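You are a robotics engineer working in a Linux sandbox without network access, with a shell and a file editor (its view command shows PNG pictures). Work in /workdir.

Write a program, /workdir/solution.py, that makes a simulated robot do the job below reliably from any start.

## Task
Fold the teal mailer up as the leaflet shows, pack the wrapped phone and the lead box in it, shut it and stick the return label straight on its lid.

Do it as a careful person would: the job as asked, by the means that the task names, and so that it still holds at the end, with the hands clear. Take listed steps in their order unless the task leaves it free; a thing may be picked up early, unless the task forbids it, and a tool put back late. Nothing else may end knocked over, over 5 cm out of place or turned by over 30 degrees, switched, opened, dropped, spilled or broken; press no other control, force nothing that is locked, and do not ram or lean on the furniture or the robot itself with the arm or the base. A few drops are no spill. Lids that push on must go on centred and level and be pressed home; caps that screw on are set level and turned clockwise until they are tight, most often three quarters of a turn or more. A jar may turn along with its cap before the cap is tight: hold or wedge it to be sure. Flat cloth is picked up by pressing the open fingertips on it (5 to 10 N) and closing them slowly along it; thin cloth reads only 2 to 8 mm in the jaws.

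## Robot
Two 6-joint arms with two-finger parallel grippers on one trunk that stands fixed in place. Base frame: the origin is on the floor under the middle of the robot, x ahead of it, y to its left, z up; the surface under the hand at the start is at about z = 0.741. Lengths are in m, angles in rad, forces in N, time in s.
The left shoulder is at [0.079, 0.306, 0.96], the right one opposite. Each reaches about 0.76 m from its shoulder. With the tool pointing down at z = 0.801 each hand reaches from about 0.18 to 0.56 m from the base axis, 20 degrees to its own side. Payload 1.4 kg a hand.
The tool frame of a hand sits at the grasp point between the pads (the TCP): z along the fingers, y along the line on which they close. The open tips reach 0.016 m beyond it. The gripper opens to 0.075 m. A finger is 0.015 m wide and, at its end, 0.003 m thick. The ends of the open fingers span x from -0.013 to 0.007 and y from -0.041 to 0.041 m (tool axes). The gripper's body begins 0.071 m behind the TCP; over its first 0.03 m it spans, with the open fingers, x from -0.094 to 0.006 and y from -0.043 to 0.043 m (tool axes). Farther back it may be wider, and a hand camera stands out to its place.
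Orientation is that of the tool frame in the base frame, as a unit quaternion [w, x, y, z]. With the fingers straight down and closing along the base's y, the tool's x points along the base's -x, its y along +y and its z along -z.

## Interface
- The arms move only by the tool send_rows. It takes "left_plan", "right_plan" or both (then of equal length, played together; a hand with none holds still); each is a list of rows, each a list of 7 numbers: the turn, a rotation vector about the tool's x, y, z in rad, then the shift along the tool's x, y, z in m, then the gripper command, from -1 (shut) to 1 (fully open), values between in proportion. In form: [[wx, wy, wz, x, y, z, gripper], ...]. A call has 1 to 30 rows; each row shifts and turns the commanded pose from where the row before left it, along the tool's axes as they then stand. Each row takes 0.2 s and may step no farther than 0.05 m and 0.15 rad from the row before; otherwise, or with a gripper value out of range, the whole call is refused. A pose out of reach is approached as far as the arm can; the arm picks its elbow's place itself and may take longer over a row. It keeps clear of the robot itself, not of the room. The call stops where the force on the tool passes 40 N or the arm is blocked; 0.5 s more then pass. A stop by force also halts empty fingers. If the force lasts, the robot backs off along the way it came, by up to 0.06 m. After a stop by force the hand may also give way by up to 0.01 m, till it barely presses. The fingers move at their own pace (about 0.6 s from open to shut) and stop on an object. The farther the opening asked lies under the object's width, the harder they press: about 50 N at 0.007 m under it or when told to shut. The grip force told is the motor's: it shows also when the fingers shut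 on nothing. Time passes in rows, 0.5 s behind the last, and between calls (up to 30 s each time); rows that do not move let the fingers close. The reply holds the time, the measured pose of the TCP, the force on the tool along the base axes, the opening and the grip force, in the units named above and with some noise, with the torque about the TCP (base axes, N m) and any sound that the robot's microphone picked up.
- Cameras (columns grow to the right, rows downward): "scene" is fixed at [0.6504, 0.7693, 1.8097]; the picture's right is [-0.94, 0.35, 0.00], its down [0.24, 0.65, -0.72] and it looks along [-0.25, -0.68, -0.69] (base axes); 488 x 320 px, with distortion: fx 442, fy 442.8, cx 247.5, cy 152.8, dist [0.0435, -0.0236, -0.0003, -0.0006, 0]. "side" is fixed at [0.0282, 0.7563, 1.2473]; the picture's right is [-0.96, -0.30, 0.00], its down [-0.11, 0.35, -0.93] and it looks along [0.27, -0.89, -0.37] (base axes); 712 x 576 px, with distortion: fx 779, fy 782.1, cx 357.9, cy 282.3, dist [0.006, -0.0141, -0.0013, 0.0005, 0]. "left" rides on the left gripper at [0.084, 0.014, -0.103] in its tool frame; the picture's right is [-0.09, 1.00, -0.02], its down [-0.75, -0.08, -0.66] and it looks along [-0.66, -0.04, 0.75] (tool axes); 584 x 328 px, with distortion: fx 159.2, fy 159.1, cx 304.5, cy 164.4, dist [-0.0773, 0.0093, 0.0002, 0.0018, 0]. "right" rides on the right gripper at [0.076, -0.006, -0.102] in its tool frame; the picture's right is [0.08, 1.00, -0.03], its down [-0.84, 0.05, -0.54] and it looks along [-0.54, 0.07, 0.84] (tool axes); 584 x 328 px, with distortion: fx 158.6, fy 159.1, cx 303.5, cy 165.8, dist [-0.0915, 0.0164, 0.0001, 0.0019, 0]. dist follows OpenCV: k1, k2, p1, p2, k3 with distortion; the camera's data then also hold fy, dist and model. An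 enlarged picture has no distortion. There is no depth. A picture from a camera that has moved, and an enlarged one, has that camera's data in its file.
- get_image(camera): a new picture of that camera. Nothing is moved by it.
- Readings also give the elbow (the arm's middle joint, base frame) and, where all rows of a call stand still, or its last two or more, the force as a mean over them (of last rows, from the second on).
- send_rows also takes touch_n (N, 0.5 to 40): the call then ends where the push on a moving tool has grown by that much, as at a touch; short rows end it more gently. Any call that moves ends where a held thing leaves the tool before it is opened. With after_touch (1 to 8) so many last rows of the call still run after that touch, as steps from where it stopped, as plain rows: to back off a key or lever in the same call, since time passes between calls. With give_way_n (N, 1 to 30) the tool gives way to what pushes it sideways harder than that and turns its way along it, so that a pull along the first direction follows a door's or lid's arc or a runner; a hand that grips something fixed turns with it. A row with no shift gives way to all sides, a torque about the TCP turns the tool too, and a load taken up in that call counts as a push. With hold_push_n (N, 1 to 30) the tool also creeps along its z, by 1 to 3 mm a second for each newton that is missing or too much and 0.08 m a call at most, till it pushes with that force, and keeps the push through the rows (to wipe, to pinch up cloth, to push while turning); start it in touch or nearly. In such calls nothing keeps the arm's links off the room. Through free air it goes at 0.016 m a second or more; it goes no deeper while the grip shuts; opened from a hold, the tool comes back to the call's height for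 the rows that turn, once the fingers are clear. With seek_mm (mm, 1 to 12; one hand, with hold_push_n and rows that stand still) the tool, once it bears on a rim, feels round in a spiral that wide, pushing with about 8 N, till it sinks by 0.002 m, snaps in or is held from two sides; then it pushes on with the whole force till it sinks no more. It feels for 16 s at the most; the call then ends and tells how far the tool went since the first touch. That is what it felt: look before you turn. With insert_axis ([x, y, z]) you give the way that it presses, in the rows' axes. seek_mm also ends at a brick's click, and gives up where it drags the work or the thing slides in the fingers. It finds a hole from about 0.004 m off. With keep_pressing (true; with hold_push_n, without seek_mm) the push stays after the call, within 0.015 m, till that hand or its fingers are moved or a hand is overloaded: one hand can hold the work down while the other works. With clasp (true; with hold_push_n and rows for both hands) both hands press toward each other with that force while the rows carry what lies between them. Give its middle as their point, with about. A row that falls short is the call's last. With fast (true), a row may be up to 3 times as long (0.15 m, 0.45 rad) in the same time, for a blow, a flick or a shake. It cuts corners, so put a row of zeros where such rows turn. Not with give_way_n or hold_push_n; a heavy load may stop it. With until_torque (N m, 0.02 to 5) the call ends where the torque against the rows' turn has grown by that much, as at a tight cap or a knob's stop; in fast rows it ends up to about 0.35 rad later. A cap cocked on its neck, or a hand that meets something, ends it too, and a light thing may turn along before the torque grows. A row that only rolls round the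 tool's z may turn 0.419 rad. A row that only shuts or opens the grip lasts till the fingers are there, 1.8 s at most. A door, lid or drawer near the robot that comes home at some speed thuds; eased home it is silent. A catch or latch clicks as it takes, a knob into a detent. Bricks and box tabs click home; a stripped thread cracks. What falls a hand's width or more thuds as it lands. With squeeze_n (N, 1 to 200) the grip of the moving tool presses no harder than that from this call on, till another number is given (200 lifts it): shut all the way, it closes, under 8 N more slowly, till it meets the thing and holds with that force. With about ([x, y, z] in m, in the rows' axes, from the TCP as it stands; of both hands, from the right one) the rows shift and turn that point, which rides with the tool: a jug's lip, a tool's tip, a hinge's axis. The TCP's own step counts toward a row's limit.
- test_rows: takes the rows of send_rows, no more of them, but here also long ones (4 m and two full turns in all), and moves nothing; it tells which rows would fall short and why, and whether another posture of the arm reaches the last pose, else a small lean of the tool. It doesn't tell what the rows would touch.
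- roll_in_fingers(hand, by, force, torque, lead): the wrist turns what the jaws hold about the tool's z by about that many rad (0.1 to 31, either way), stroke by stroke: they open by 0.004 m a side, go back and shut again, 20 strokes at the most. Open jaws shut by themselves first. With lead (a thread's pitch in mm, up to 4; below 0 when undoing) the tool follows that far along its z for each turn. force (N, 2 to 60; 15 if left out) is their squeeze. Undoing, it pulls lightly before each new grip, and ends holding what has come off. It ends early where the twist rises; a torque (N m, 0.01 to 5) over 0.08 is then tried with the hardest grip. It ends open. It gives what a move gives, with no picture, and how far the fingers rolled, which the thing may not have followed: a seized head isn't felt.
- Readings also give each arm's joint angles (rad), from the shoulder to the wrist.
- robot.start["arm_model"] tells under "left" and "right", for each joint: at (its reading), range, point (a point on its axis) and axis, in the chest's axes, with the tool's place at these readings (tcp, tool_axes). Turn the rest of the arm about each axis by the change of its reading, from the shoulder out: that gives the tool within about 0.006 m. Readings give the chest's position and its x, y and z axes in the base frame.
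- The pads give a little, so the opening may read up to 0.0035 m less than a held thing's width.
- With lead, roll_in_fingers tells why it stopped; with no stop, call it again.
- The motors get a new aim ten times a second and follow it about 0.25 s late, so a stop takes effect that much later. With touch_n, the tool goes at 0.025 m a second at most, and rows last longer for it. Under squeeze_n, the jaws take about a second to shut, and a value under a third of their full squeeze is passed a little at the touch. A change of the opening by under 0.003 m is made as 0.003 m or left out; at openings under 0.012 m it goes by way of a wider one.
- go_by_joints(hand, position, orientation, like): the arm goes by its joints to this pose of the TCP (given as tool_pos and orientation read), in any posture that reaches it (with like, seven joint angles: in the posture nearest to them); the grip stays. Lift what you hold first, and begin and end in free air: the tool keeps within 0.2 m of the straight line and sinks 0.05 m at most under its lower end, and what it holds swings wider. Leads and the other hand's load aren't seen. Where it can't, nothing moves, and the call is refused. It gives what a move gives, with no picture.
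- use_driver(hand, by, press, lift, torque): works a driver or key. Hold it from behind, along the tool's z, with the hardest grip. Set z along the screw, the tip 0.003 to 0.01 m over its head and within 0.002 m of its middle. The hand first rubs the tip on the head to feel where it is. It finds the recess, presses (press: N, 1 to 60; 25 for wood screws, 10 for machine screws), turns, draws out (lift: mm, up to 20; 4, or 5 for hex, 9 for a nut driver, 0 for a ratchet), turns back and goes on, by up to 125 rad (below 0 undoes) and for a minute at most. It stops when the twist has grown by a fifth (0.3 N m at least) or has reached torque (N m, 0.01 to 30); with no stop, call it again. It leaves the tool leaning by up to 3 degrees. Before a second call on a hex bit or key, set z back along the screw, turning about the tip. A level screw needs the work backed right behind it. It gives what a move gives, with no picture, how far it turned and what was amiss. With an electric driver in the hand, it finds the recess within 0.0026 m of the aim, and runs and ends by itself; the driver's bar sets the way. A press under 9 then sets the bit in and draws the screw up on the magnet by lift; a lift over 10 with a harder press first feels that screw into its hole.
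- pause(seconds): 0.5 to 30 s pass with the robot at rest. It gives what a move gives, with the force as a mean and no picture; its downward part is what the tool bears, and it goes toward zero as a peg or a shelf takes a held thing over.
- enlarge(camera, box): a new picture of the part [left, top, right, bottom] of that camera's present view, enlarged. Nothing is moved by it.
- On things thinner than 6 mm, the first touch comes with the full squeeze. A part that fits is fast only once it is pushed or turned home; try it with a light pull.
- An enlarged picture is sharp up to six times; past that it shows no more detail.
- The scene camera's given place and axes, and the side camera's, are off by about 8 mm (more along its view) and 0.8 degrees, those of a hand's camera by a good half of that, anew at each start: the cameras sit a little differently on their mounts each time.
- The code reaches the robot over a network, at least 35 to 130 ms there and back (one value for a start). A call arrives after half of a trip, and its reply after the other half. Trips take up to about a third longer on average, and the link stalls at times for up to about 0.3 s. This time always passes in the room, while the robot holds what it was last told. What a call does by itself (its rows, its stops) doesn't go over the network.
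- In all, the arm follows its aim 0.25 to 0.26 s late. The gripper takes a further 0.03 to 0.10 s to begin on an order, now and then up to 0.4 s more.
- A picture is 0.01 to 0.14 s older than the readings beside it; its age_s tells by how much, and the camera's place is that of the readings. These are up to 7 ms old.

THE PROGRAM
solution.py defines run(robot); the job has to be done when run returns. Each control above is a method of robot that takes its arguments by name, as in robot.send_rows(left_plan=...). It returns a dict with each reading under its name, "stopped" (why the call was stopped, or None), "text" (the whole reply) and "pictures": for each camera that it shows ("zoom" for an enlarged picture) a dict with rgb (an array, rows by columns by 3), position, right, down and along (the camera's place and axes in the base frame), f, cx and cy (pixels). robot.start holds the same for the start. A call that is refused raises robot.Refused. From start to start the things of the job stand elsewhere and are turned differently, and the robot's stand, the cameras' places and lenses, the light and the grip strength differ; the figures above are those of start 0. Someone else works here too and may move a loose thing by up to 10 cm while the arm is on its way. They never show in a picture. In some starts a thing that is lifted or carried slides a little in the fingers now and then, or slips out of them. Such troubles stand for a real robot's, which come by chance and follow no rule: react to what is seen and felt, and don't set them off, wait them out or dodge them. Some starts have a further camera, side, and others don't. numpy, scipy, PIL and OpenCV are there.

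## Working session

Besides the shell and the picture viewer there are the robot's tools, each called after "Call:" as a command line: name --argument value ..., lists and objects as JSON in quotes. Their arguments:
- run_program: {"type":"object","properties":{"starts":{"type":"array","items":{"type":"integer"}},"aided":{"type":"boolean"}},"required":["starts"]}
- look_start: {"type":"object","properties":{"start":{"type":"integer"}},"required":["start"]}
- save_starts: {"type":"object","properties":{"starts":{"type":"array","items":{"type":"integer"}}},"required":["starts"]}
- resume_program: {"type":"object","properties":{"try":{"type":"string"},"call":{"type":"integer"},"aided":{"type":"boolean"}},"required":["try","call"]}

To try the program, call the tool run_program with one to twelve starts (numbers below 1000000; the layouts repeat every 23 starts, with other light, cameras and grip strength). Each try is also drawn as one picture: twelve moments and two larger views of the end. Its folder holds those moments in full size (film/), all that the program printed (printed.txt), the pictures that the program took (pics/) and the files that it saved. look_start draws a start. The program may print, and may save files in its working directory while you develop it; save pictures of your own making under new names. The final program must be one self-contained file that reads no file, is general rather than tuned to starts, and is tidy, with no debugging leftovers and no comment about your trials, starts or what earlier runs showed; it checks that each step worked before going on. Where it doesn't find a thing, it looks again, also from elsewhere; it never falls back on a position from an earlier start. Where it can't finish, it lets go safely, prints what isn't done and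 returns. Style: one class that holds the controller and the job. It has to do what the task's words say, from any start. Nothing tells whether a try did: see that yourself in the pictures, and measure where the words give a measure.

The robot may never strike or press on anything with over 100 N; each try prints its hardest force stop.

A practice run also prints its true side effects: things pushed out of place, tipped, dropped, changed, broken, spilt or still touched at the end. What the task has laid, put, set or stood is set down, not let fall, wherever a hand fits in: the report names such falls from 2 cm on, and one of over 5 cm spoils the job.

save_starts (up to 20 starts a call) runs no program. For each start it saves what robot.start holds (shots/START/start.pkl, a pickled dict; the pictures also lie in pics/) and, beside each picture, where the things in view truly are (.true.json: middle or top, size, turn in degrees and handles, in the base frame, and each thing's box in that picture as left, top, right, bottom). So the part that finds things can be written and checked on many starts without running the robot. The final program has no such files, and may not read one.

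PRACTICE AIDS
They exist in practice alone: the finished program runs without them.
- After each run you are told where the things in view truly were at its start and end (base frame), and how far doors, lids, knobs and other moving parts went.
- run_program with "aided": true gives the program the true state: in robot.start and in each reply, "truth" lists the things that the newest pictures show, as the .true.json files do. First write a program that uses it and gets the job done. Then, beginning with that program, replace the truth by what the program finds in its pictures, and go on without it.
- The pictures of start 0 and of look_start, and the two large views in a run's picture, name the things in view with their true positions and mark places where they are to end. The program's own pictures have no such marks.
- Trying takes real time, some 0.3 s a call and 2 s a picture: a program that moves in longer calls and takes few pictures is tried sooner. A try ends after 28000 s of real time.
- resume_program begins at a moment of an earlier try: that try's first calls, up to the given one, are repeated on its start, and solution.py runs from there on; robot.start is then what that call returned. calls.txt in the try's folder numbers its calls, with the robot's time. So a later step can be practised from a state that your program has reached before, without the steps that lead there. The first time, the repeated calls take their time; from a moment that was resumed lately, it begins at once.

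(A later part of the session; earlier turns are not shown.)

```bash
cd /workdir/src; cat e_fold.py | sed -n 1,330p
```

```text
    # ------------------------------------------------------------ folding

    def ready(self, *hands):
        """Bring hands to where they overlook the mailer, with the fingers out of the line of sight."""
        for hand in hands:
            self.fly(hand, self.at(hand, 205, max(-85, 260 - self.box[0, 3]), 140, 3,
                                   np.clip((self.box[0, 3] - 340) / 6, 0, 12)), 110)

    def drag(self):
        """Slide the blank to the work place with a hand on each outer wall."""
        shift, spots = self.bench @ inv(self.box), {}
        for hand in HANDS:
            options = [self.at(hand, 120, v, 1, 10, back, roll).pose
                       for v, roll, back in product((-10, 35, 85), (90, 60), (0, 10, 20, 30))
                       if v < 56 or not self.folds["back wall"]]
            spots[hand] = min(options, key=lambda spot: round(sum(
                self.shortfall(hand, raised(frame, height)) for frame in (spot, shift @ spot) for height in (0, 50))))
            self.fly(hand, Aim(raised(spots[hand], 20), 0), 90)
        self.move_both({hand: [spots[hand], Aim(spots[hand], 0, (0, 0, -3))] for hand in HANDS}, 40)
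        ends = {hand: shift @ self.tip(hand) for hand in HANDS}
        aims = {hand: shift @ spots[hand] for hand in HANDS}
        for _ in range(3):
            self.move_both({hand: [Aim(aims[hand], 0, (0, 0, -3))] for hand in HANDS}, 40)
            aims = {hand: pose((ends[hand] - self.tip(hand))[:3, 3].clip(-15, 15) * (0.8, 0.8, 0)) @ aims[hand]
                    for hand in HANDS}
        self.move_both({hand: [shift @ spots[hand], raised(shift @ spots[hand], 90)] for hand in HANDS})
        self.box = self.bench
        self.look()

    def tow(self):
        """Slide the mailer to the work place by its upright front wall."""
        hand = min(HANDS, key=lambda hand: round(self.shortfall(hand, self.wall_grip(hand, height=80).pose)))
        self.take_front_wall(hand)
        self.move(hand, self.wall_grip(hand))
        self.box = self.bench
        self.move(hand, self.wall_grip(hand, height=6), speed=40)
        self.leave_front_wall(hand)
        self.ready(*HANDS)
        self.look()

    def shove(self):
        """Slide the shut mailer to the work place with the left fingertips on its lid."""
        def pads(w, force=0):
            return self.at("left", 0, -10, w, 0, 20, 0, 70, push=(0, 0, -force))

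        self.fly("left", pads(80), 110)
        self.move("left", pads(58), pads(58, 4), speed=40)
        self.box = self.bench
        self.move("left", pads(58, 4), pads(58), pads(80), speed=40)
        self.ready("left")
        self.look(hands=["left"])

    def put_in_place(self, tolerance=35):
        """Bring the mailer to the work place, if it lies farther from it than a tolerance and can be taken hold of."""
        if 20 < self.folds["lid"] <= 85:
            return
        for _ in range(4):
            if distance(self.box, self.bench) < tolerance:
                return
            slide = self.shove if self.folds["lid"] > 85 else self.tow if self.folds["front wall"] > 68 else self.drag
            slide()
        if distance(self.box, self.bench) > 35:
            raise Unfinished("the mailer could not be slid to where both hands reach it")

    def hold(self, hand, u, v, out, back, roll, force, height=80):
        """Press the card onto the table with shut fingers, leaning back farther if the reach asks for it."""
        far = self.box[0, 3] + v > 420
        while far and back < 45 and self.shortfall(hand, self.at(hand, u, v, 40, out, back, roll).pose) > 1:
            back += 4
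        spot = self.at(hand, u, v, 2, out, back, roll).pose
        self.fly(hand, Aim(raised(spot, 20), 0), height)
        self.move(hand, spot, Aim(spot, 0, (0, 0, -force)), speed=40)

    def let_go(self, hand):
        spot = self.arms[hand].goal
        self.move(hand, spot, raised(spot, 20), speed=60)

    def bite(self, tilt, angle=32):
        """Turn the flat left wing up by its edge, which sticks to a pad seated on the table; the angle reached."""
        hand = "left"

        def pad(turn, beyond, above=0, force=0, press=0):
            reach, height = 82.5 + 50 * cos(turn) + beyond, 50 * sin(turn) + 6 * sin(tilt) + above
            return self.at(hand, reach, 174, height, 8 - 0.4 * turn, tilt, 0, 20, 1, (-force, 0, -press))

        self.fly(hand, pad(0, 6, 10), 30)
        self.settle(hand)
        self.move(hand, pad(0, 6, -1.5), pad(0, 6, -1.5, 0, 3), speed=18)
        self.move(hand, *[pad(0, -3, -1.5, force, 3) for force in (0, 2, 4, 6)], speed=18)
        for force in (8, 10, 12):
            if self.box[:3, 0] @ (self.tip(hand) - pad(0, 0).pose)[:3, 3] >= 0:
                break
            self.move(hand, pad(0, -3, -1.5, force, 3))
        self.move(hand, pad(0, -3, -1.5, 5, 4), pad(0, -3, -1.5, 5, 18), pad(0, -3, -1.5, 6, 18))
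        self.move(hand, pad(0, -3, 0, 6))
        seat, turn, reached = self.tip(hand)[2, 3], 0, 0
        while turn < angle + 10 and reached < angle - 3:
            turn += np.clip((angle - reached) / 3, 2, 8)
            self.move(hand, pad(turn, -3, 0, 6), speed=15)
            rise = np.degrees(np.arcsin(np.clip((self.tip(hand)[2, 3] - seat) / 46, 0, 1)))
            if norm((self.tip(hand) - pad(rise, -3).pose)[:2, 3]) > 12:
                break
            reached = rise
        self.move(hand, pad(turn, -3, 0, 3), pad(turn, 0), pad(turn / 2, 14, 12), pad(turn / 2, 24, 12), speed=40)
        self.shot(half=30, p=self.tip(hand)[:3, 3], save=False);self.note('bite',tilt,reached,'rest',self.ang('left lid wing'))
        return reached

    def scoop(self, tilt):
        """Catch the raised edge of the left wing with shut fingers, and roll them in under it."""
        hand, low = "left", 6 * sin(tilt) - 1

        def fingers(u, w, out, force=0, press=0):
            return self.at(hand, u, 174, low + w, out, tilt, push=(-force, 0, -press))

        self.move(hand, fingers(141, 12, 18), speed=60)
        self.settle(hand)
        self.move(hand, fingers(141, 0, 18), fingers(141, 0, 18, 0, 2),
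                  *[fingers(131, 0, 18, force, 2) for force in (0, 2, 4, 5)], speed=18)
        self.move(hand, fingers(129, 8, 26, 3), fingers(122, 13, 46), speed=18)
        self.move(hand, self.at(hand, 114, 172, 10, 60, 20), speed=30)
        self.shot(half=60, p=self.tip(hand)[:3, 3], save=False);self.where(hand, 'scoop')

    def overlap(self, touch, name, angle):
        """How far shut fingers would sink into a panel's outer face, were it folded by an angle, and that way."""
        index = NAMES.index(name)
        frame = self.box @ panel_frames({**self.folds, name: angle})[index]
        points = apply(inv(frame), self.bulk(Aim(touch, 0))[:2 * len(FINGER)])
        return CARD + points[panel_at(points) == index, 2].max(initial=-99), frame[:3, 2]

    def against(self, hand, name, angle, spot, lean):
        """An aim that lays the shut fingers on a panel's outer face, were it folded by an angle."""
        frame = self.box @ panel_frames({**self.folds, name: angle})[NAMES.index(name)]
        touch = pose(apply(frame, (SIDE[hand] * spot[0], spot[1], 0)), self.at(hand, 0, 0, 0, *lean).pose[:3, :3])
        depth, inward = self.overlap(touch, name, angle)
        touch = pose(-depth * inward) @ touch
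        return Aim(raised(touch, max(0, self.box[2, 3] + 6 - touch[2, 3])), 0)

    def crease(self, hand, name, finger, start, turn):
        """Fold a panel well over and hold it there, so that it springs back only to about square."""
        self.move(hand, *[finger(angle) for angle in np.linspace(start, turn, 8)], speed=50)
        aim = turn
        for _ in range(4):
            angles = np.arange(turn + 5, turn - 40, -1)
            felt = next((angle for angle in angles if self.overlap(self.tip(hand), name, angle)[0] > 0), turn - 40)
            if felt > turn - 2 or aim > turn + 28:
                break
            aim += min(1.3 * (turn - felt), 14)
            self.move(hand, finger(aim), speed=50)
        self.wait(3)
        self.shot(save=False);self.where(hand, 'over %.0f' % turn)

    def press_wall(self, hand, name, finger, start, turn, force):
        """Fold a wall over till its ears bear on the sides, and press it on from there."""
        self.move(hand, *[finger(angle) for angle in np.linspace(start, turn, 7)], speed=50)
        push = self.box[:3, :3] @ (0, -0.55 * force * PANELS[name].outward[1], -force)
        self.move(hand, finger(turn)._replace(push=push))
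        self.wait(3)
        self.shot(save=False);self.where(hand, 'pressed %.0f' % force)
        self.move(hand, *[finger(angle) for angle in (turn, 135, 110, 85, 70)], speed=70)

    def raise_back_wall(self):
        """Get the left fingers under the lid by way of its wing, and sweep the back wall up."""
        hand = "left"
        tilt = next((tilt for tilt in range(0, 36, 3)
                     if self.shortfall(hand, self.at(hand, 100, 174, 30, -6, tilt).pose) < 0.5), 36)
        self.hold("right", 60, 175, 20, 15, 0, 16)
        self.watch(hand)
        self.fly(hand, self.at(hand, 130, 174, 40, 8, tilt, 0, 20), 70)
        if any(self.bite(tilt) > 20 for _ in range(3)):
            self.scoop(tilt)
            self.let_go("right")
            self.hold("right", -20, -34, 25, 10, 90, 12)
            path = [(70, 168, 9, 62, 20), (70, 155, 22, 69, 14), (70, 130, 42, 72, 6), (70, 105, 56, 72, 0),
                    (70, 80, 60, 72, 0), (70, 55, 52, 68, -2), (70, 25, 40, 64, -4), (70, 63, 48, 66, -2),
                    (70, 100, 30, 68, 3), (165, 100, 50, 55, 12)]
            self.move(hand, *[self.at(hand, *point) for point in path], speed=40)
        self.let_go("right")
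        self.ready(*HANDS)
        self.folds.update({"back wall": 48, "left lid wing": 19})
        self.look("back wall", "left lid wing")

    def crease_back_wall(self):
        hand = "left"

        def finger(angle):
            v, out = np.interp(angle, (85, 160), (103, 110)), np.interp(angle, (70, 130), (70, 60))
            return self.against(hand, "back wall", angle, (68, v), (out, -3, 0))

        self.hold("right", -22, -92, 5, 38, 90, 12, 50)
        self.watch(hand)
        way_in = [self.at(hand, *point)
                  for point in ((180, 60, 80, 40, 10), (165, 108, 42, 60, 10), (70, 105, 30, 62, 5))]
        self.move(hand, *way_in)
        self.move(hand, self.at(hand, 70, 88, 50, 68, 0), speed=50)
        self.press_wall(hand, "back wall", finger, 85, 160, 11)
        self.move(hand, *way_in[::-1])
        self.let_go("right")
        self.ready(*HANDS)
        self.folds.update({"back wall": 85, "left back ear": -10, "right back ear": -10})
        self.look("back wall")

    def turned(self, aim, point, axes):
        """An aim turned about a point of the mailer's frame."""
        return aim._replace(pose=self.box @ pose(point, axes) @ pose(np.negative(point)) @ inv(self.box) @ aim.pose)

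    def on_wing(self, hand, u, w, out, gap, forward, fold=0):
        """An aim with a wing between the fingers, were the upright lid tilted forward and the wing folded."""
        aim = self.turned(self.at(hand, u, 56, w, out, 0, 90, gap), (SIDE[hand] * 82.5, 56, 0), rz(-SIDE[hand] * fold))
        return self.turned(aim, (0, 56, 0), rx(forward))

    def raise_front_wall(self):
        """Tip the mailer by the lid's right wing, so that the left fingers get under the front wall."""
        hand, tilt = "left", self.folds["back wall"] - 87

        def wing(u, w, gap, forward=tilt):
            return self.on_wing("right", u, w, 45, gap, forward)

        def edge(angle, gap=0, radius=32):
            return self.turned(self.at(hand, 62, -56, radius, 10, 0, 90, gap), (0, -56, 0), rx(90 - angle))

        upright = wing(114, 126, 0, 6)
        self.move("right", wing(160, 150, 60), wing(114, 126, 60))
        self.watch(hand)
        self.grip("right", 13)
        self.squeeze("right", 15)
        self.move("right", upright, self.turned(upright, (138, 0, 0), ry(12)), speed=40)
        self.fly(hand, self.at(hand, 62, -140, 22, 5, 30, 90, 60, -1), 90)
        self.move(hand, self.at(hand, 62, -92, 22, 5, 43, 90, 60, -1), speed=50)
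        self.move_both({"right": [upright], hand: [self.at(hand, 62, -88, 23, 5, 43, 90, 30, -1)]}, speed=40)
        self.move(hand, self.at(hand, 62, -88, 21, 5, 43, 90, 13, -1), speed=20)
        self.squeeze(hand, 25)
        self.move_both({"right": [wing(114, 126, 0)], hand: [edge(47)]}, speed=50)
        self.release("right", 60)
        self.move("right", wing(165, 150, 60), speed=70)
        self.move(hand, *[edge(angle) for angle in (65, 85, 105)], speed=50)
        self.move(hand, *[edge(angle) for angle in (85, 65)], speed=50)
        self.release(hand, 30)
        self.move(hand, edge(65, 30, 80), self.at(hand, 90, -120, 90, 30, 20, 90))
        self.ready(*HANDS)
        self.folds["front wall"] = 50
        self.look("front wall")

    def crease_front_wall(self):
        hand = "left"

        def finger(angle):
            return self.against(hand, "front wall", angle, (68, -np.interp(angle, (45, 90), (106, 100))), (42, 20, 90))

        self.hold("right", 0, 22, 42, 10, 90, 12, 100)
        self.watch(hand)
        start = 38
        self.move(hand, self.at(hand, 90, -125, 90, 42, 20, 90), self.at(hand, 68, -125, 35, 42, 20, 90), finger(start))
        self.press_wall(hand, "front wall", finger, start, 157, 0.8)
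        self.let_go("right")
        self.ready(*HANDS)
        self.folds["front wall"] = 85
        self.look("front wall", "left front ear", "right front ear")

    def fold_ear(self, hand, end, turn=151):
        """Sweep an ear inward, low down and with the very fingertips, so that its wall stays up."""
        name, sign = f"{hand} {end} ear", 1 if end == "back" else -1
        # Along the ear's turn: its angle, the finger's place on the flat blank, and its lean out and back.
        course = np.transpose({
            "back": [(-15, 129, 82, 50, 26), (50, 129, 70, 50, 26), (90, 129, 68, 48, 28), (140, 129, 67, 30, 38)],
            "front": [(-15, 131, 72, 48, 24), (50, 130, 68, 52, 20), (90, 129, 68, 53, 16), (140, 129, 67, 52, 15)],
        }[end])

        def finger(angle):
            u, v, out, back = (np.interp(angle, course[0], values) for values in course[1:])
            return self.against(hand, name, angle, (u, sign * v), (out, back, 0))

        def beside(aim, outward, upward):
            return Aim(pose(self.box[:3, :3] @ (outward * SIDE[hand], 0, upward)) @ aim.pose, 0)

        braced = self.folds[OTHER[hand] + " outer wall"] > 85
        self.folds["back wall"] = min(self.folds["back wall"], 90 if braced else 76)
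        start = self.folds[name] - 15
        self.move(hand, beside(finger(start), 35, 40), finger(start))
        self.crease(hand, name, finger, start, turn)
        self.move(hand, *[finger(angle) for angle in np.linspace(turn, 60, 5)[1:]], speed=60)
        self.move(hand, beside(finger(60), 45, 40))
        self.folds[name] = 0.57 * turn

    def wall_grip(self, hand, gap=0, press=0, height=4):
        """An aim with the front wall between the fingers, one of which stands on the base."""
        return self.at(hand, 47, -56 - gap / 12, height, 28, 1.5, 90, gap, push=(0, 0, -press))

    def take_front_wall(self, hand):
        self.fly(hand, self.wall_grip(hand, 40, height=75), 80)
        self.watch(OTHER[hand])
        way = [(40, 48), (17, 38)] if self.folds["right wall top"] >= 85 else [(40, 25)]  # past the contents, if any
        self.move(hand, *[self.wall_grip(hand, gap, height=height) for gap, height in way + [(13, 6)]], speed=60)
        self.settle(hand)
        self.watch(OTHER[hand])
        self.squeeze(hand, 3)
        self.move(hand, self.wall_grip(hand), self.wall_grip(hand, press=8), speed=20)
        self.squeeze(hand, 30)
        self.folds["front wall"] = 88

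    def leave_front_wall(self, hand):
        self.move(hand, self.arms[hand].goal)
        self.release(hand, 24)
        self.move(hand, raised(self.arms[hand].goal, 80))

    def flatten_wing(self, hand):
        """Bend a wing back to where it is out of the way of the ear and the side."""
        tilt, fold = self.folds["back wall"] - 87, self.folds[hand + " lid wing"]
        self.move(hand, self.on_wing(hand, 160, 140, 40, 60, tilt), self.on_wing(hand, 118, 120, 33, 60, tilt),
                  self.on_wing(hand, 118, 120, 33, 13, tilt, fold / 2))
        self.squeeze(hand, 15)
        self.move(hand, *[self.on_wing(hand, 118, 120, 33, 0, 12, angle) for angle in (0, -16, -32)], speed=40)
        self.wait(2)
        self.move(hand, self.on_wing(hand, 118, 120, 33, 0, 0), speed=40)
        self.release(hand, 60)
        self.move(hand, self.on_wing(hand, 165, 140, 40, 60, 0), speed=70)
        self.ready(hand)
        self.folds[hand + " lid wing"] = 0
        self.look(hands=[hand])

    def fold_ears(self, hand):
        self.take_front_wall(OTHER[hand])
        self.look(hands=[hand])
        if self.folds[hand + " lid wing"] > 5:
            self.flatten_wing(hand)
        for end in ("back", "front"):
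            if self.folds[f"{hand} {end} ear"] < EAR_FOLD:
                self.fold_ear(hand, end)
        self.leave_front_wall(OTHER[hand])
        self.ready(*HANDS)
```

```bash
cd /workdir/src; cat g_job.py; cut -c1-200 ../runs/126_start249/out.txt | sed -n 14,50p
```

```text
    # ------------------------------------------------------------ the job

    def withdraw(self):
        """Put back what the hands carry, open them and draw them back."""
        for hand, arm in self.arms.items():
            source = arm.source
            if source is not None:
                self.fly(hand, Aim(raised(source, 20)), 120)
            self.move(hand, arm.goal if source is None else source, speed=50)
            self.release(hand, np.clip(self.opening(hand) + 8, 30, OPEN))
            if source is not None:
                self.move(hand, source @ pose((0, 0, -35)), speed=50)
        self.ready(*HANDS)

    def attempt(self, action, *arguments):
        """Do something; False, with the hands drawn back and the mailer found anew, if that was disturbed."""
        try:
            action(*arguments)
        except (Disturbed, OutOfReach) as why:
            self.note('DISTURBED', why)
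            self.withdraw()
            self.look()
            return False
        return True

    def insist(self, fold, least, *arguments):
        """Make a fold, and make it again till the look that ends it shows its hinges at their least angles."""
        tries, smooth = 0, True
        while any(self.folds[name] < angle for name, angle in least.items()):
            if tries == 5:
                raise Unfinished(f"the {' and the '.join(least)} would not stay folded")
            self.put_in_place(35 if smooth else 15)
            smooth = self.attempt(fold, *arguments)
            tries += 1

    def make_room(self):
        """Choose where to fold, clear of the feeder, and free that place."""
        self.report()
        feeder = footprint(self.find_label() @ pose((0, 37, 0)), (120, 118, 0))
        self.park("right")
        x, _, z = self.box[:3, 3]
        near, y = np.clip(350, x - 55, max(x + 10, 285)), np.clip(feeder[:, 1].max() + 290, 15, 53)
        self.bench, self.far_bench = pose((near, y, z), rz(-90)), pose((428, y + 55, z), rz(-90))
        self.clear_away(y + 295)
        self.ready(*HANDS)
        self.look()
        self.put_in_place(10)

    def fold_back_wall(self):
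        self.insist(self.raise_back_wall, {"back wall": 30})
        self.bench = self.far_bench
        self.put_in_place(10)
        self.insist(self.crease_back_wall, {"back wall": 78})

    def fold_front_wall(self):
        self.insist(self.raise_front_wall, {"front wall": 30})
        self.insist(self.crease_front_wall, {"front wall": 68})

    def fold_all_ears(self):
        for hand in HANDS:
            self.insist(self.fold_ears, {hand + " back ear": EAR_FOLD, hand + " front ear": EAR_FOLD}, hand)

    def fold_sides(self):
        for hand in HANDS:
            self.insist(self.fold_side, {hand + " wall top": 85}, hand)
        self.folds.update({"front wall": 89, "back wall": 90})

    def contains(self, thing):
        return (abs((inv(self.box) @ self.places[thing])[:2, 3]) < (70, 50)).all()

    def room_left(self, thing):
        """How far a thing keeps from where the lid's wings, its tuck flap and a finger on the front wall are to go."""
        u, v, _ = footprint(inv(self.box) @ self.places[thing], thing.size).T
        return min(82 - abs(u).max(), v.min() + 32) if self.contains(thing) else -np.inf

    def pack(self):
        """Lay the phone on the mailer's floor and the lead box on the phone."""
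        for thing, level in ((PHONE, CARD), (LEAD_BOX, CARD + PHONE.size[2])):
            tries = nudges = 0
            while self.room_left(thing) < 0 and tries < 5 and nudges < 2:
                if self.contains(thing):
                    nudges += 1
                    self.attempt(self.nudge, thing)
                else:
                    tries += 1
                    self.put_in_place()
                    self.attempt(self.put_in, thing, level)
                self.things()
                self.ready(*HANDS)
                self.look()
                self.note('room %.0f' % self.room_left(thing))
            if self.room_left(thing) < -8:
                raise Unfinished(f"the {thing.name} could not be laid well inside the mailer")

    def fold_flaps(self):
        for hand in HANDS:
            self.insist(self.fold_wing, {hand + " lid wing": 85}, hand)
        self.put_in_place(15)
        self.insist(self.crease_tuck, {"tuck flap": 35})

    def shut(self):
        self.insist(self.shut_lid, {"lid": 85})

    def work(self):
        """Do the job's steps in their order; where one cannot be done, let go and tell what is left."""
        steps = {"find the mailer": self.calibrate,
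                 "make room for it": self.make_room,
                 "fold up the back wall": self.fold_back_wall,
                 "fold up the front wall": self.fold_front_wall,
                 "turn in the ears": self.fold_all_ears,
                 "roll the sides home": self.fold_sides,
                 "pack the phone and the lead box": self.pack,
                 "fold the lid's wings and tuck flap": self.fold_flaps,
                 "shut the lid": self.shut,
                 "stick on the return label": self.stick_label,
                 "check the parcel": self.inspect}
        for index, step in enumerate(steps.values()):
            try:
                if not any(self.attempt(step) for _ in range(3)):
                    raise Unfinished("a hand met something again and again")
            except (Unfinished, self.robot.Refused) as reason:
                print(f"Stopped: {reason}. Not done: {', '.join(list(steps)[index:])}.")
                with suppress(Unfinished, self.robot.Refused):
                    self.withdraw()
                return
        print("The mailer is folded, packed, shut and labelled.")
[157 t194 c9] look 371 0.54 [393.  30.] -92.8 err [-1.  1.] 1.2 tilt 0 
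[166 t205 c10] look 370 0.54 [389.  35.] -91.7 err [-1.  1.] 1.3 tilt 0 
[167 t207 c10] == checkpoint make_room call 167
[170 t213 c10] look 252 0.73 [387.  36.] -92.3 err [-2.  1.] 0.7 tilt 0 
[170 t213 c10] watch 2
[183 t234 c10] bite 15 22.333431770440725 rest 3.1
[191 t246 c10] scoop l (127.8,171.3,-0.4) miss (14,-1,-10) rot 2 F (4,3,-0) gap 0.0 lW=8
[204 t279 c12] look 227 0.31 [396.  24.] -93.8 err [11. -0.] 1.2 tilt 12 bw=-1 lW=20
[207 t285 c12] look 169 0.46 [384.  25.] -94.7 err [-2.  1.] 0.3 tilt 14 bw=0(14)
[207 t285 c12] watch 12
[225 t310 c12] bite 18 29.133503265838716 rest 11.2
[237 t326 c13] scoop l (120.2,173.1,9.6) miss (6,1,-0) rot 2 F (1,1,1) gap 0.0 bw=14 lW=26
[250 t359 c14] look 612 0.82 [380.  23.] -95.4 err [-2. -0.] 0.6 tilt 0 bw=43 lW=16
[259 t378 c14] look 456 0.67 [427.  85.] -92.1 err [-2. -0.] 0.9 tilt 0 bw=39
[262 t383 c15] look 234 0.70 [425.  87.] -92.6 err [-3.  1.] 0.4 tilt 0 bw=39(40)
[262 t383 c15] watch 2
[268 t400 c15] pressed 11 l (66.8,11.6,23.4) miss (-1,6,4) rot 3 F (-0,8,14) gap 0.0 bw=150 lbe=-27 lW=16
[277 t417 c15] look 617 0.83 [428.  80.] -94.3 err [-1. -0.] 0.7 tilt 0 bw=69
[280 t424 c16] look 257 0.69 [428.  83.] -94.5 err [-1.  2.] 0.5 tilt 0 bw=70(69)
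[280 t424 c16] watch 2
[286 t439 c16] pressed 11 l (68.5,9.7,22.2) miss (1,4,3) rot 2 F (-1,9,13) gap 0.0 bw=151 l=-3 lbe=-28 lW=16
[295 t456 c16] look 532 0.72 [428.  82.] -93.9 err [-0.  2.] 0.1 tilt 0 bw=74
[298 t463 c17] look 268 0.72 [428.  83.] -94.1 err [-0.  3.] -0.1 tilt 0 bw=74(74)
[298 t463 c17] watch 1
[304 t478 c17] pressed 11 l (67.2,10.6,22.1) miss (-1,5,3) rot 2 F (-0,9,13) gap 0.0 bw=150 lbe=-27 lW=16
[313 t495 c17] look 511 0.69 [429.  81.] -93.5 err [0. 2.] 0.5 tilt 0 bw=73
[316 t502 c17] look 256 0.69 [428.  82.] -93.9 err [-0.  2.] 0.1 tilt 0 bw=72(72)
[316 t502 c17] watch 1
[322 t516 c18] pressed 11 l (68.3,9.8,22.8) miss (0,4,4) rot 2 F (-0,9,14) gap 0.0 bw=150 lbe=-26 lW=16
[331 t533 c18] look 561 0.76 [426.  81.] -93.0 err [-2.  1.] 1.0 tilt 0 bw=75
[334 t540 c18] look 295 0.80 [428.  81.] -93.6 err [-0.  2.] 0.4 tilt 0 bw=75(74)
[334 t540 c18] watch 2
[340 t555 c19] pressed 11 l (66.2,11.2,23.0) miss (-2,6,4) rot 2 F (-1,8,14) gap 0.0 bw=151 lbe=-27 lW=16
[349 t572 c19] look 502 0.68 [427.  79.] -93.0 err [-2.  0.] 1.0 tilt 0 bw=67
[349 t572 c19] FAILED Unfinished('the back wall would not stay folded') [('<genexpr>', 2172), ('attempt', 1920), ('fold_back_wall', 1955), ('insist', 1933)]
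[350 t574 c19] == checkpoint fail call 350
```

```bash
cd /workdir/src; cat e_fold.py | sed -n 330,600p
```

```text
        self.ready(*HANDS)
        self.look(f"{hand} back ear", f"{hand} front ear")

    def straddle(self, hand, outer, bend):
        """The inner finger on a side's inner wall, and the outer finger behind its outer wall, at these folds."""
        out = np.interp(outer + bend, (90, 135, 180, 265), (48, 40, 28, 0))
        u = 91 + 58 * cos(outer) + 40 * cos(outer + bend) - 6 * sin(bend / 2) ** 2
        w = 58 * sin(outer) + 40 * sin(outer + bend) + 3 * sin(bend)
        upto = min(outer, 90)
        gap = min((95 + 58 * cos(upto) - u) / cos(out), ((95 - u) * sin(upto) + w * cos(upto)) / sin(upto + out))
        back = min(40, 12 + (outer + bend) / 7)
        return self.at(hand, u, -8, w, out, back, 0, np.clip(gap, 14 * (bend > 20), OPEN), -1)

    def side_grip(self, hand, press=0, tip=0, v=6, w=5, gap=0):
        """An aim with a side's two ears between the fingers, which stand on the card; tipped to that side."""
        aim = self.at(hand, 89, v, w, 0, 35, 0, gap, push=(0, 0, -press))
        return self.turned(aim, (SIDE[hand] * 91, 0, 0), ry(SIDE[hand] * tip))

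    def right_back_wall(self, hand):
        """Draw the back wall upright again by its ear."""
        def ear(angle, gap=0, press=0, w=32):
            return self.turned(self.side_grip(hand, press, v=21, w=w, gap=gap), (0, 56, 0), rx(angle - 90))

        self.take_front_wall(OTHER[hand])
        self.look(hands=[hand])
        start = max(66, self.folds["back wall"])
        self.fly(hand, self.side_grip(hand, v=-10, w=80, gap=34), 100)
        self.move(hand, ear(start, 34), ear(start, 13), speed=50)
        self.squeeze(hand, 10)
        self.move(hand, ear(84, press=3), ear(94, press=6), speed=20)
        self.see(hand, 'drawn')
        self.move(hand, ear(90))
        self.leave_side(hand)
        self.leave_front_wall(OTHER[hand])
        self.ready(*HANDS)
        self.folds["back wall"] = 84
        self.look()

    def take_side(self, hand):
        """Hold the mailer down by one side."""
        height = 9 if self.folds[hand + " outer wall"] > 85 else 7
        self.fly(hand, self.side_grip(hand, v=-10, w=80, gap=34), 100)
        self.watch(OTHER[hand])
        self.move(hand, self.side_grip(hand, w=height + 2, gap=34), speed=50)
        self.watch(OTHER[hand])
        self.pinch_side(hand, height)

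    def pinch_side(self, hand, height, v=6):
        """Pinch a side at a height and stand the fingers on the card; how far they sank.

        The pinch is light at first, because loose ears must turn in it as they sink.
        """
        self.move(hand, self.side_grip(hand, v=v, w=height, gap=20), speed=50)
        self.settle(hand, 0.8)
        self.where(hand, 'set %.1f' % height)
        start = self.tip(hand)
        self.squeeze(hand, 8)
        self.move(hand, *[self.side_grip(hand, press, v=v) for press in (2, 4, 6, 8, 10, 11)], speed=20)
        self.wait(1)
        self.squeeze(hand, 20)
        self.where(hand, 'held')
        self.folds.update({"front wall": 87, "back wall": 87, hand + " front ear": 89, hand + " back ear": 89})
        self.look(hands=[OTHER[hand]])
        return (start - self.tip(hand))[2, 3]

    def square_walls(self, hand):
        """Draw the front and back walls to just short of square, as a side needs them, by sinking their ears.

        The pads barely span both ears, so the pinch shifts toward the wall that lags.
        """
        sink, v = 3, 5.5
        for tolerance in (1.8, 2.4, 2.4, 2.4, 2.7, 3, 3.5, 4):
            front, back = lags = np.array([86.1 - self.folds["front wall"], 87.4 - self.folds["back wall"]])
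            if lags.max() < tolerance and lags.min() > -2.4:
                return
            height = (self.tip(hand) - self.box)[2, 3] + np.clip(sink + min(lags.mean(), lags.min() + 1.5), 1, 13)
            v = np.clip(v + np.clip(0.4 * (back - front), -2, 2), 1, 10)
            self.release(hand, 20)
            sink = self.pinch_side(hand, height, v)

    def leave_side(self, hand):
        self.move(hand, self.arms[hand].goal)
        self.release(hand, 30)
        self.move(hand, self.side_grip(hand, v=-10, w=80, gap=30))

    def raise_side(self, hand):
        """Tip the held mailer, so that the fingers get under a flat side, and sweep that up."""
        other, outside = OTHER[hand], self.at(hand, 222, -8, 30, 35, 15, 0)
        sweep = [self.straddle(hand, outer, 14) for outer in (25, 40, 55, 70, 80, 92)]
        self.move(other, self.side_grip(other, 1, 11), speed=30)
        self.fly(hand, outside, 110)
        self.move(hand, self.at(hand, 186, -8, 18, 45, 15, 0), speed=50)
        self.move(other, self.side_grip(other, 1), self.side_grip(other, 10), speed=30)
        self.move(hand, *sweep, speed=35)
        self.see(hand, 'raised', -1)
        self.move(hand, *sweep[::-1], outside, speed=60)
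        self.ready(hand)
        self.folds[hand + " outer wall"] = 50
        self.look(hand + " outer wall", hands=[hand], or_else=[{hand + " outer wall": 3, hand + " wall top": 26}])

    def roll_side(self, hand):
        """Bend a raised side over its ears, and crease its narrow top by closing the fingers round that corner."""
        def jaws(gap, press=0, force=0.8, u=92, w=43):
            return self.at(hand, u, -8, w, 50, 25, 0, gap, 1, (-force, 0, -press))

        if self.folds[hand + " inner wall"] > 45:
            way = [jaws(OPEN, 0, *stage) for stage in ((0, 150, 25), (0, 126, 23), (0.5, 113, 35), ())]
        else:
            way = [self.at(hand, 222, -8, 40, 35, 15, 0)]
            way += [self.straddle(hand, outer, 14) for outer in (25, 40, 55, 70, 80)]
            way += [self.straddle(hand, 92, bend) for bend in (15, 35, 55)]
        self.fly(hand, way[0], 130)
        self.move(hand, *way, speed=35)
        self.see(hand, 'b55', -1)
        self.move(hand, jaws(48), jaws(30, 2), speed=15)
        self.see(hand, 'j30', -1)
        self.move(hand, jaws(15, 6), speed=15)
        self.see(hand, 'j18', -1)
        self.move(hand, jaws(30, 1), jaws(50), self.straddle(hand, 92, 90)._replace(push=jaws(50).push), speed=30)
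        self.see(hand, 'bent', -1)
        way_down = [self.straddle(hand, 90, bend)._replace(push=(0, 0, -2)) for bend in (112, 135, 155)]
        self.move(hand, *way_down, speed=35)

    def fold_side(self, hand):
        """Roll a side over its ears and home, while the other hand holds the opposite side."""
        other, ears = OTHER[hand], [hand + " front ear", hand + " back ear"]
        outer, top, inner = (f"{hand} {part}" for part in ("outer wall", "wall top", "inner wall"))
        loose = self.folds[other + " outer wall"] < 85
        if min(self.folds[ear] for ear in ears) < EAR_FOLD:
            self.fold_ears(hand)
        if loose and self.folds["back wall"] < 80:
            self.right_back_wall(other)
        self.take_side(other)
        if self.folds[outer] < 30:
            self.raise_side(hand)
        if self.folds[outer] < 30:
            self.folds.update(dict.fromkeys(ears, EAR_FOLD - 7))
            self.leave_side(other)
            return self.ready(other)
        if loose:
            self.square_walls(other)
        if self.folds[outer] < 85:
            self.roll_side(hand)
            self.where(other, 'hold')
        else:
            self.fly(hand, self.at(hand, 85, -2, 30, 0, 38, 0, 60), 100)
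        self.lock_side(hand)
        self.leave_side(other)
        self.ready(*HANDS)
        self.folds.update(dict.fromkeys([outer, top, inner] + ears, 90))
        if self.has_clicked(hand):
            return self.look()
        self.folds.update({top: 80, inner: 100})
        self.look(or_else=[{outer: angle, top: 50, inner: 62} for angle in (38, 52)])
        if self.folds[outer] < 85:
            self.look(outer)

    def has_clicked(self, hand):
        """Whether both tabs of a side were heard going home; the sides are folded in the hands' order."""
        return self.clicks >= 2 * (1 + HANDS.index(hand))

    def lock_side(self, hand):
        """Pinch a side's inner wall to its outer wall, and pull it down till its tabs click."""
        def pinch(w, gap=0, press=0):
            return self.at(hand, 91, -2, w, 0, 38, 0, gap, push=(0, 0, -press))

        self.move(hand, pinch(26, 13), speed=20)
        for force in (6, 14, 30):
            self.squeeze(hand, force)
            self.wait(1)
            if 4 < self.opening(hand) < 8:
                self.move(hand, pinch(18, press=9 + force / 2), speed=10)
                self.see(hand, 'down')
                self.move(hand, pinch(18))
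            if self.has_clicked(hand):
                break
        self.release(hand, 13)
        self.move(hand, pinch(22, 50))
        self.fly(hand, self.at(hand, 100, -40, 100, 10, 30, 0, 60), 90)

    def fold_wing(self, hand):
        """Sweep a wing round with one finger, and pinch it toward the lid with the other behind that."""
        def finger(angle, radius=38, gap=None):
            depth = radius * sin(angle)
            gap = gap or max(14, depth + 10)
            aim = self.at(hand, 86 + radius * cos(angle), 58 - min(depth, gap), 112, 52, 0, 90, gap, -1)
            return self.turned(aim, (0, 56, 58), rx(5))

        last = finger(140, 42 if self.folds[hand + " lid wing"] < 60 else 50, 13)
        self.take_front_wall(OTHER[hand])
        self.move(hand, self.at(hand, 165, 20, 120, 45, 5, 90, 14), self.at(hand, 160, 80, 110, 52, 0, 90, 14))
        self.move(hand, finger(-35, 48), *map(finger, (0, 20, 40, 65, 90, 110, 130)),
                  last._replace(push=self.box[:3, :3] @ (-SIDE[hand], 0, 0.6)), speed=35)
        self.see(hand, 'wing', -1)
        self.wait(3)
        self.move(hand, finger(140, 42, 50), finger(90, 50, 70), finger(45, 75, 70), speed=50)
        self.move(hand, self.at(hand, 165, 20, 120, 45, 5, 90, 50))
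        self.leave_front_wall(OTHER[hand])
        self.ready(*HANDS)
        self.folds[hand + " lid wing"] = 90
        self.look("lid", hand + " lid wing")

    def on_tuck(self, u, lid, tuck, radius, back, gap, finger, push):
        """An aim for the left hand on the tuck flap, were the lid and the flap folded by these angles."""
        v = 56 - 110 * sin(lid) - radius * sin(lid + tuck)
        w = 58 + 110 * cos(lid) + radius * cos(lid + tuck)
        return self.turned(self.at("left", u, v, w, 30, 0, 90, gap, finger, push), (0, v, w), rx(back))

    def crease_tuck(self):
        """Pinch the tuck flap and bend it over while bearing down, so that the mailer stays put."""
        hand, down = "left", (0, 1.5, -8)

        def pinch(lid, tuck, gap=0, radius=25, push=(0, 0, 0)):
            return self.on_tuck(15, lid, tuck, radius, lid + tuck, gap, 0, push)

        lid = self.folds["lid"] + self.folds["back wall"] - 90
        self.fly(hand, pinch(lid, 0, 50, 70), 240)
        self.move(hand, pinch(lid, 0, 50), pinch(lid, 0, 13), speed=60)
        self.watch("right")
        self.squeeze(hand, 30)
        self.move(hand, pinch(-2, 0, push=(0, 0, -8)), pinch(-6, 25, push=down), pinch(-9, 50, push=down), speed=40)
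        self.move(hand, pinch(-12, 80, push=down), pinch(-14, 104, push=down), speed=40)
        self.wait(2)
        self.see(hand, '100')
        self.move(hand, pinch(-7, 85, push=(0, 1, -6)), pinch(0, 60), speed=40)
        self.release(hand, 30)
        self.move(hand, pinch(0, 60, 30, 75))
        self.ready(hand)
        self.folds["tuck flap"] = 60
        self.look("lid", "tuck flap")

    def shut_lid(self):
        """Pinch the tuck flap toward the lid, swing both down, let it go inside the front wall and press it home.

        The right fingers lie behind the back wall meanwhile, so that the mailer cannot slide out of the pinch.
        """
        hand = "left"

        def wedge(lid, tuck=108, radius=37, slant=27, spare=0, inward=0.8, onward=1):
            back = min(lid - slant, 45)
            gap = min(OPEN, (radius * sin(tuck) + 1.5) / cos(back - lid) + spare)
            return self.on_tuck(-30, lid, tuck, radius, back, gap, -1, rx(lid + 19) @ (0, -onward, -inward))

        def press(w, back, gap, force):
            return self.turned(self.at(hand, -30, -15, w, 30, 0, 90, gap, 1, (0, 0, -force)), (0, -15, w), rx(back))

        behind = [self.at("right", *point) for point in ((175, 50, 90, 40), (140, 76, 45, 47), (40, 75, 36, 48))]
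        lid, tuck = self.folds["lid"] + self.folds["back wall"] - 90, self.folds["tuck flap"]
        lids = np.linspace(lid, np.clip(lid, 23, 45), 4)
        self.fly(hand, wedge(lid, tuck - 20, 43, -10, 25, 0, 0), 220)
        self.settle(hand)
        self.watch("right")
        self.move("right", *behind)
        self.move("right", self.at("right", 40, 68, 36, 48), speed=30)
        self.move(hand, wedge(lid, tuck, 42, -8, 16, 1, 0), wedge(lids[1], 80, 41, 6, 8, 2.1, 0.2),
                  wedge(lids[2], 97, 39, 18, 6, 1.9, 0.4), wedge(lids[3], inward=1.5, onward=0.7), speed=30)
        self.see(hand, 'seat', -1)
        self.move(hand, *map(wedge, np.linspace(lids[3], 72, 7)[1:]), speed=30)
        self.see(hand, 'l72', -1)
        self.move(hand, press(79, 28, 42, 2), press(77, 0, 48, 2), press(76, 0, 70, 2), speed=30)
        self.move(hand, press(60, 0, 70, 2), press(58, 0, 70, 6), speed=20)
        self.see(hand, 'press', 1)
        self.move("right", *behind[::-1])
        self.let_go(hand)
        self.ready(*HANDS)
        self.wait(3)
        self.folds.update({"lid": 91, "tuck flap": 88})
        self.peek('free')
        self.look("lid", or_else=AJAR)
        if self.folds["lid"] < 70:
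            self.look("lid", "tuck flap")
```

```bash
cd /workdir; for d in runs/126_start*; do echo $d; grep -h "pressed 11" -A1 $d/out.txt | cut -c1-150; done; cat dev/M; cat dev/P
```

```text
runs/126_start115
[250 t358 c12] pressed 11 l (67.7,17.8,26.0) miss (-0,12,7) rot 3 F (1,10,14) gap 0.0 bw=147 lbe=-17 lW=19
[259 t376 c13] look 657 0.89 [422.  64.] -90.3 err [0. 2.] -0.3 tilt 0 bw=83
runs/126_start128
[209 t319 c11] pressed 11 l (68.8,15.9,24.3) miss (1,10,5) rot 2 F (1,9,15) gap 0.0 bw=148 lbe=-19 lW=19
[218 t336 c11] look 692 0.93 [424.  77.] -90.3 err [1. 2.] -0.3 tilt 0 bw=84
runs/126_start231
[206 t322 c11] pressed 11 l (67.6,18.0,24.8) miss (-0,12,6) rot 4 F (-2,7,13) gap 0.0 bw=147 lbe=-18 lW=20
[215 t340 c12] look 676 0.91 [427. 103.] -89.6 err [-0.  1.] 0.4 tilt 0 bw=83
runs/126_start236
[221 t323 c12] pressed 11 l (65.4,16.7,26.9) miss (-3,11,8) rot 3 F (0,7,16) gap 0.0 bw=148 lbe=-19 lW=20
[230 t340 c13] look 595 0.80 [425.  68.] -91.2 err [-0.  1.] -0.2 tilt 0 bw=83
runs/126_start242
[244 t338 c12] pressed 11 l (66.2,15.9,25.7) miss (-2,10,7) rot 3 F (1,8,15) gap 0.0 bw=148 lbe=-20 lW=20
[253 t356 c13] look 623 0.84 [424.  63.] -90.8 err [-2.  2.] 0.2 tilt 0 bw=84
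runs/126_start243
[230 t355 c13] pressed 11 l (67.1,14.1,24.9) miss (-1,9,6) rot 2 F (1,7,14) gap 0.0 bw=149 lbe=-23 lW=19
[239 t372 c13] look 671 0.90 [424.  77.] -90.1 err [1. 2.] -0.1 tilt 0 bw=85
runs/126_start249
[268 t400 c15] pressed 11 l (66.8,11.6,23.4) miss (-1,6,4) rot 3 F (-0,8,14) gap 0.0 bw=150 lbe=-27 lW=16
[277 t417 c15] look 617 0.83 [428.  80.] -94.3 err [-1. -0.] 0.7 tilt 0 bw=69
--
[286 t439 c16] pressed 11 l (68.5,9.7,22.2) miss (1,4,3) rot 2 F (-1,9,13) gap 0.0 bw=151 l=-3 lbe=-28 lW=16
[295 t456 c16] look 532 0.72 [428.  82.] -93.9 err [-0.  2.] 0.1 tilt 0 bw=74
--
[304 t478 c17] pressed 11 l (67.2,10.6,22.1) miss (-1,5,3) rot 2 F (-0,9,13) gap 0.0 bw=150 lbe=-27 lW=16
[313 t495 c17] look 511 0.69 [429.  81.] -93.5 err [0. 2.] 0.5 tilt 0 bw=73
--
[322 t516 c18] pressed 11 l (68.3,9.8,22.8) miss (0,4,4) rot 2 F (-0,9,14) gap 0.0 bw=150 lbe=-26 lW=16
[331 t533 c18] look 561 0.76 [426.  81.] -93.0 err [-2.  1.] 1.0 tilt 0 bw=75
--
[340 t555 c19] pressed 11 l (66.2,11.2,23.0) miss (-2,6,4) rot 2 F (-1,8,14) gap 0.0 bw=151 lbe=-27 lW=16
[349 t572 c19] look 502 0.68 [427.  79.] -93.0 err [-2.  0.] 1.0 tilt 0 bw=67
runs/126_start252
[257 t370 c11] pressed 11 l (66.9,14.5,24.7) miss (-1,9,6) rot 3 F (0,9,15) gap 0.0 bw=149 lbe=-23 lW=20
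[266 t388 c12] look 667 0.90 [423.  64.] -91.0 err [-1.  3.] 0.0 tilt 0 bw=85
#!/usr/bin/env python3
# M run cols width n1 n2 ...: montage of the s*.png nearest before the given calls
import sys,glob,cv2,numpy as np
run,cols,w=sys.argv[1],int(sys.argv[2]),int(sys.argv[3]);fs=[]
for a in sys.argv[4:]:
    r=run
    if ':' in a: s,a=a.split(':');r=run+'_start'+s+'/'
    al=sorted(glob.glob(f'/workdir/runs/{r}*/s[0-9]*.png'.replace('/*/','/') if r.endswith('/') else f'/workdir/runs/{r}*/s[0-9]*.png'))
    fs.append([f for f in al if int(f[-8:-4])<=int(a)][-1])
h=int(w*.75);M=np.zeros(((len(fs)+cols-1)//cols*h,min(cols,len(fs))*w,3),np.uint8)
for k,f in enumerate(fs):
    i=cv2.imread(f);s=min(w/i.shape[1],h/i.shape[0]);i=cv2.resize(i,(int(i.shape[1]*s),int(i.shape[0]*s)),interpolation=cv2.INTER_AREA)
    for c,t in (((0,0,0),3),((0,255,255),1)): cv2.putText(i,f.split('start')[1].split('/')[0]+':'+f[-8:-4].lstrip('0'),(3,14),0,.45,c,t)
    M[k//cols*h:k//cols*h+i.shape[0],k%cols*w:k%cols*w+i.shape[1]]=i
cv2.imwrite('/workdir/view/a.png',M)
#!/usr/bin/env python3
# P run_dir out cols width n1 n2 ...: montage of pics/N_zoom.png (turned over)
import sys,glob,cv2,numpy as np
d,out,cols,w=sys.argv[1],sys.argv[2],int(sys.argv[3]),int(sys.argv[4]);tiles=[]
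for n in sys.argv[5:]:
    dd=d
    if ':' in n: s,n=n.split(':');dd=d+'_start'+s
    im=cv2.resize(cv2.imread('/workdir/runs/%s/pics/%03d_zoom.png'%(dd,int(n)))[::-1,::-1],(w,int(w*.56)))
    im=np.uint8(np.clip(im*(230/np.percentile(im,99.5)),0,255))
    cv2.putText(im,n,(5,22),0,.7,(0,0,255),2); tiles.append(im)
tiles+=[0*tiles[0]]*(-len(tiles)%cols)
cv2.imwrite('/workdir/view/%s.png'%out,np.vstack([np.hstack(tiles[k:k+cols]) for k in range(0,len(tiles),cols)]))
```

```bash
cd /workdir; dev/M 126 3 480 249:268 249:286 249:340 243:230 236:221 115:250; ls runs/126_start249 | head -40
```

```text
calls.txt
ck_calibrate.pkl
ck_fail.pkl
ck_make_room.pkl
film
film.png
lag.txt
look0148.pkl
look0157.pkl
look0166.pkl
look0170.pkl
look0204.pkl
look0207.pkl
look0250.pkl
look0259.pkl
look0262.pkl
look0277.pkl
look0280.pkl
look0295.pkl
look0298.pkl
look0313.pkl
look0316.pkl
look0331.pkl
look0334.pkl
look0349.pkl
out.txt
pics
printed.txt
solution.pyTraceback (most recent call last):
  File "/workdir/dev/M", line 9, in <module>
    fs.append([f for f in al if int(f[-8:-4])<=int(a)][-1])
              ~~~~~~~~~~~~~~~~~~~~~~~~~~~~~~~~~~~~~~~~^^^^
IndexError: list index out of range
```

View /workdir/view/a.png

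```text
The path /workdir/view/a.png does not exist. Please provide a valid path.
```

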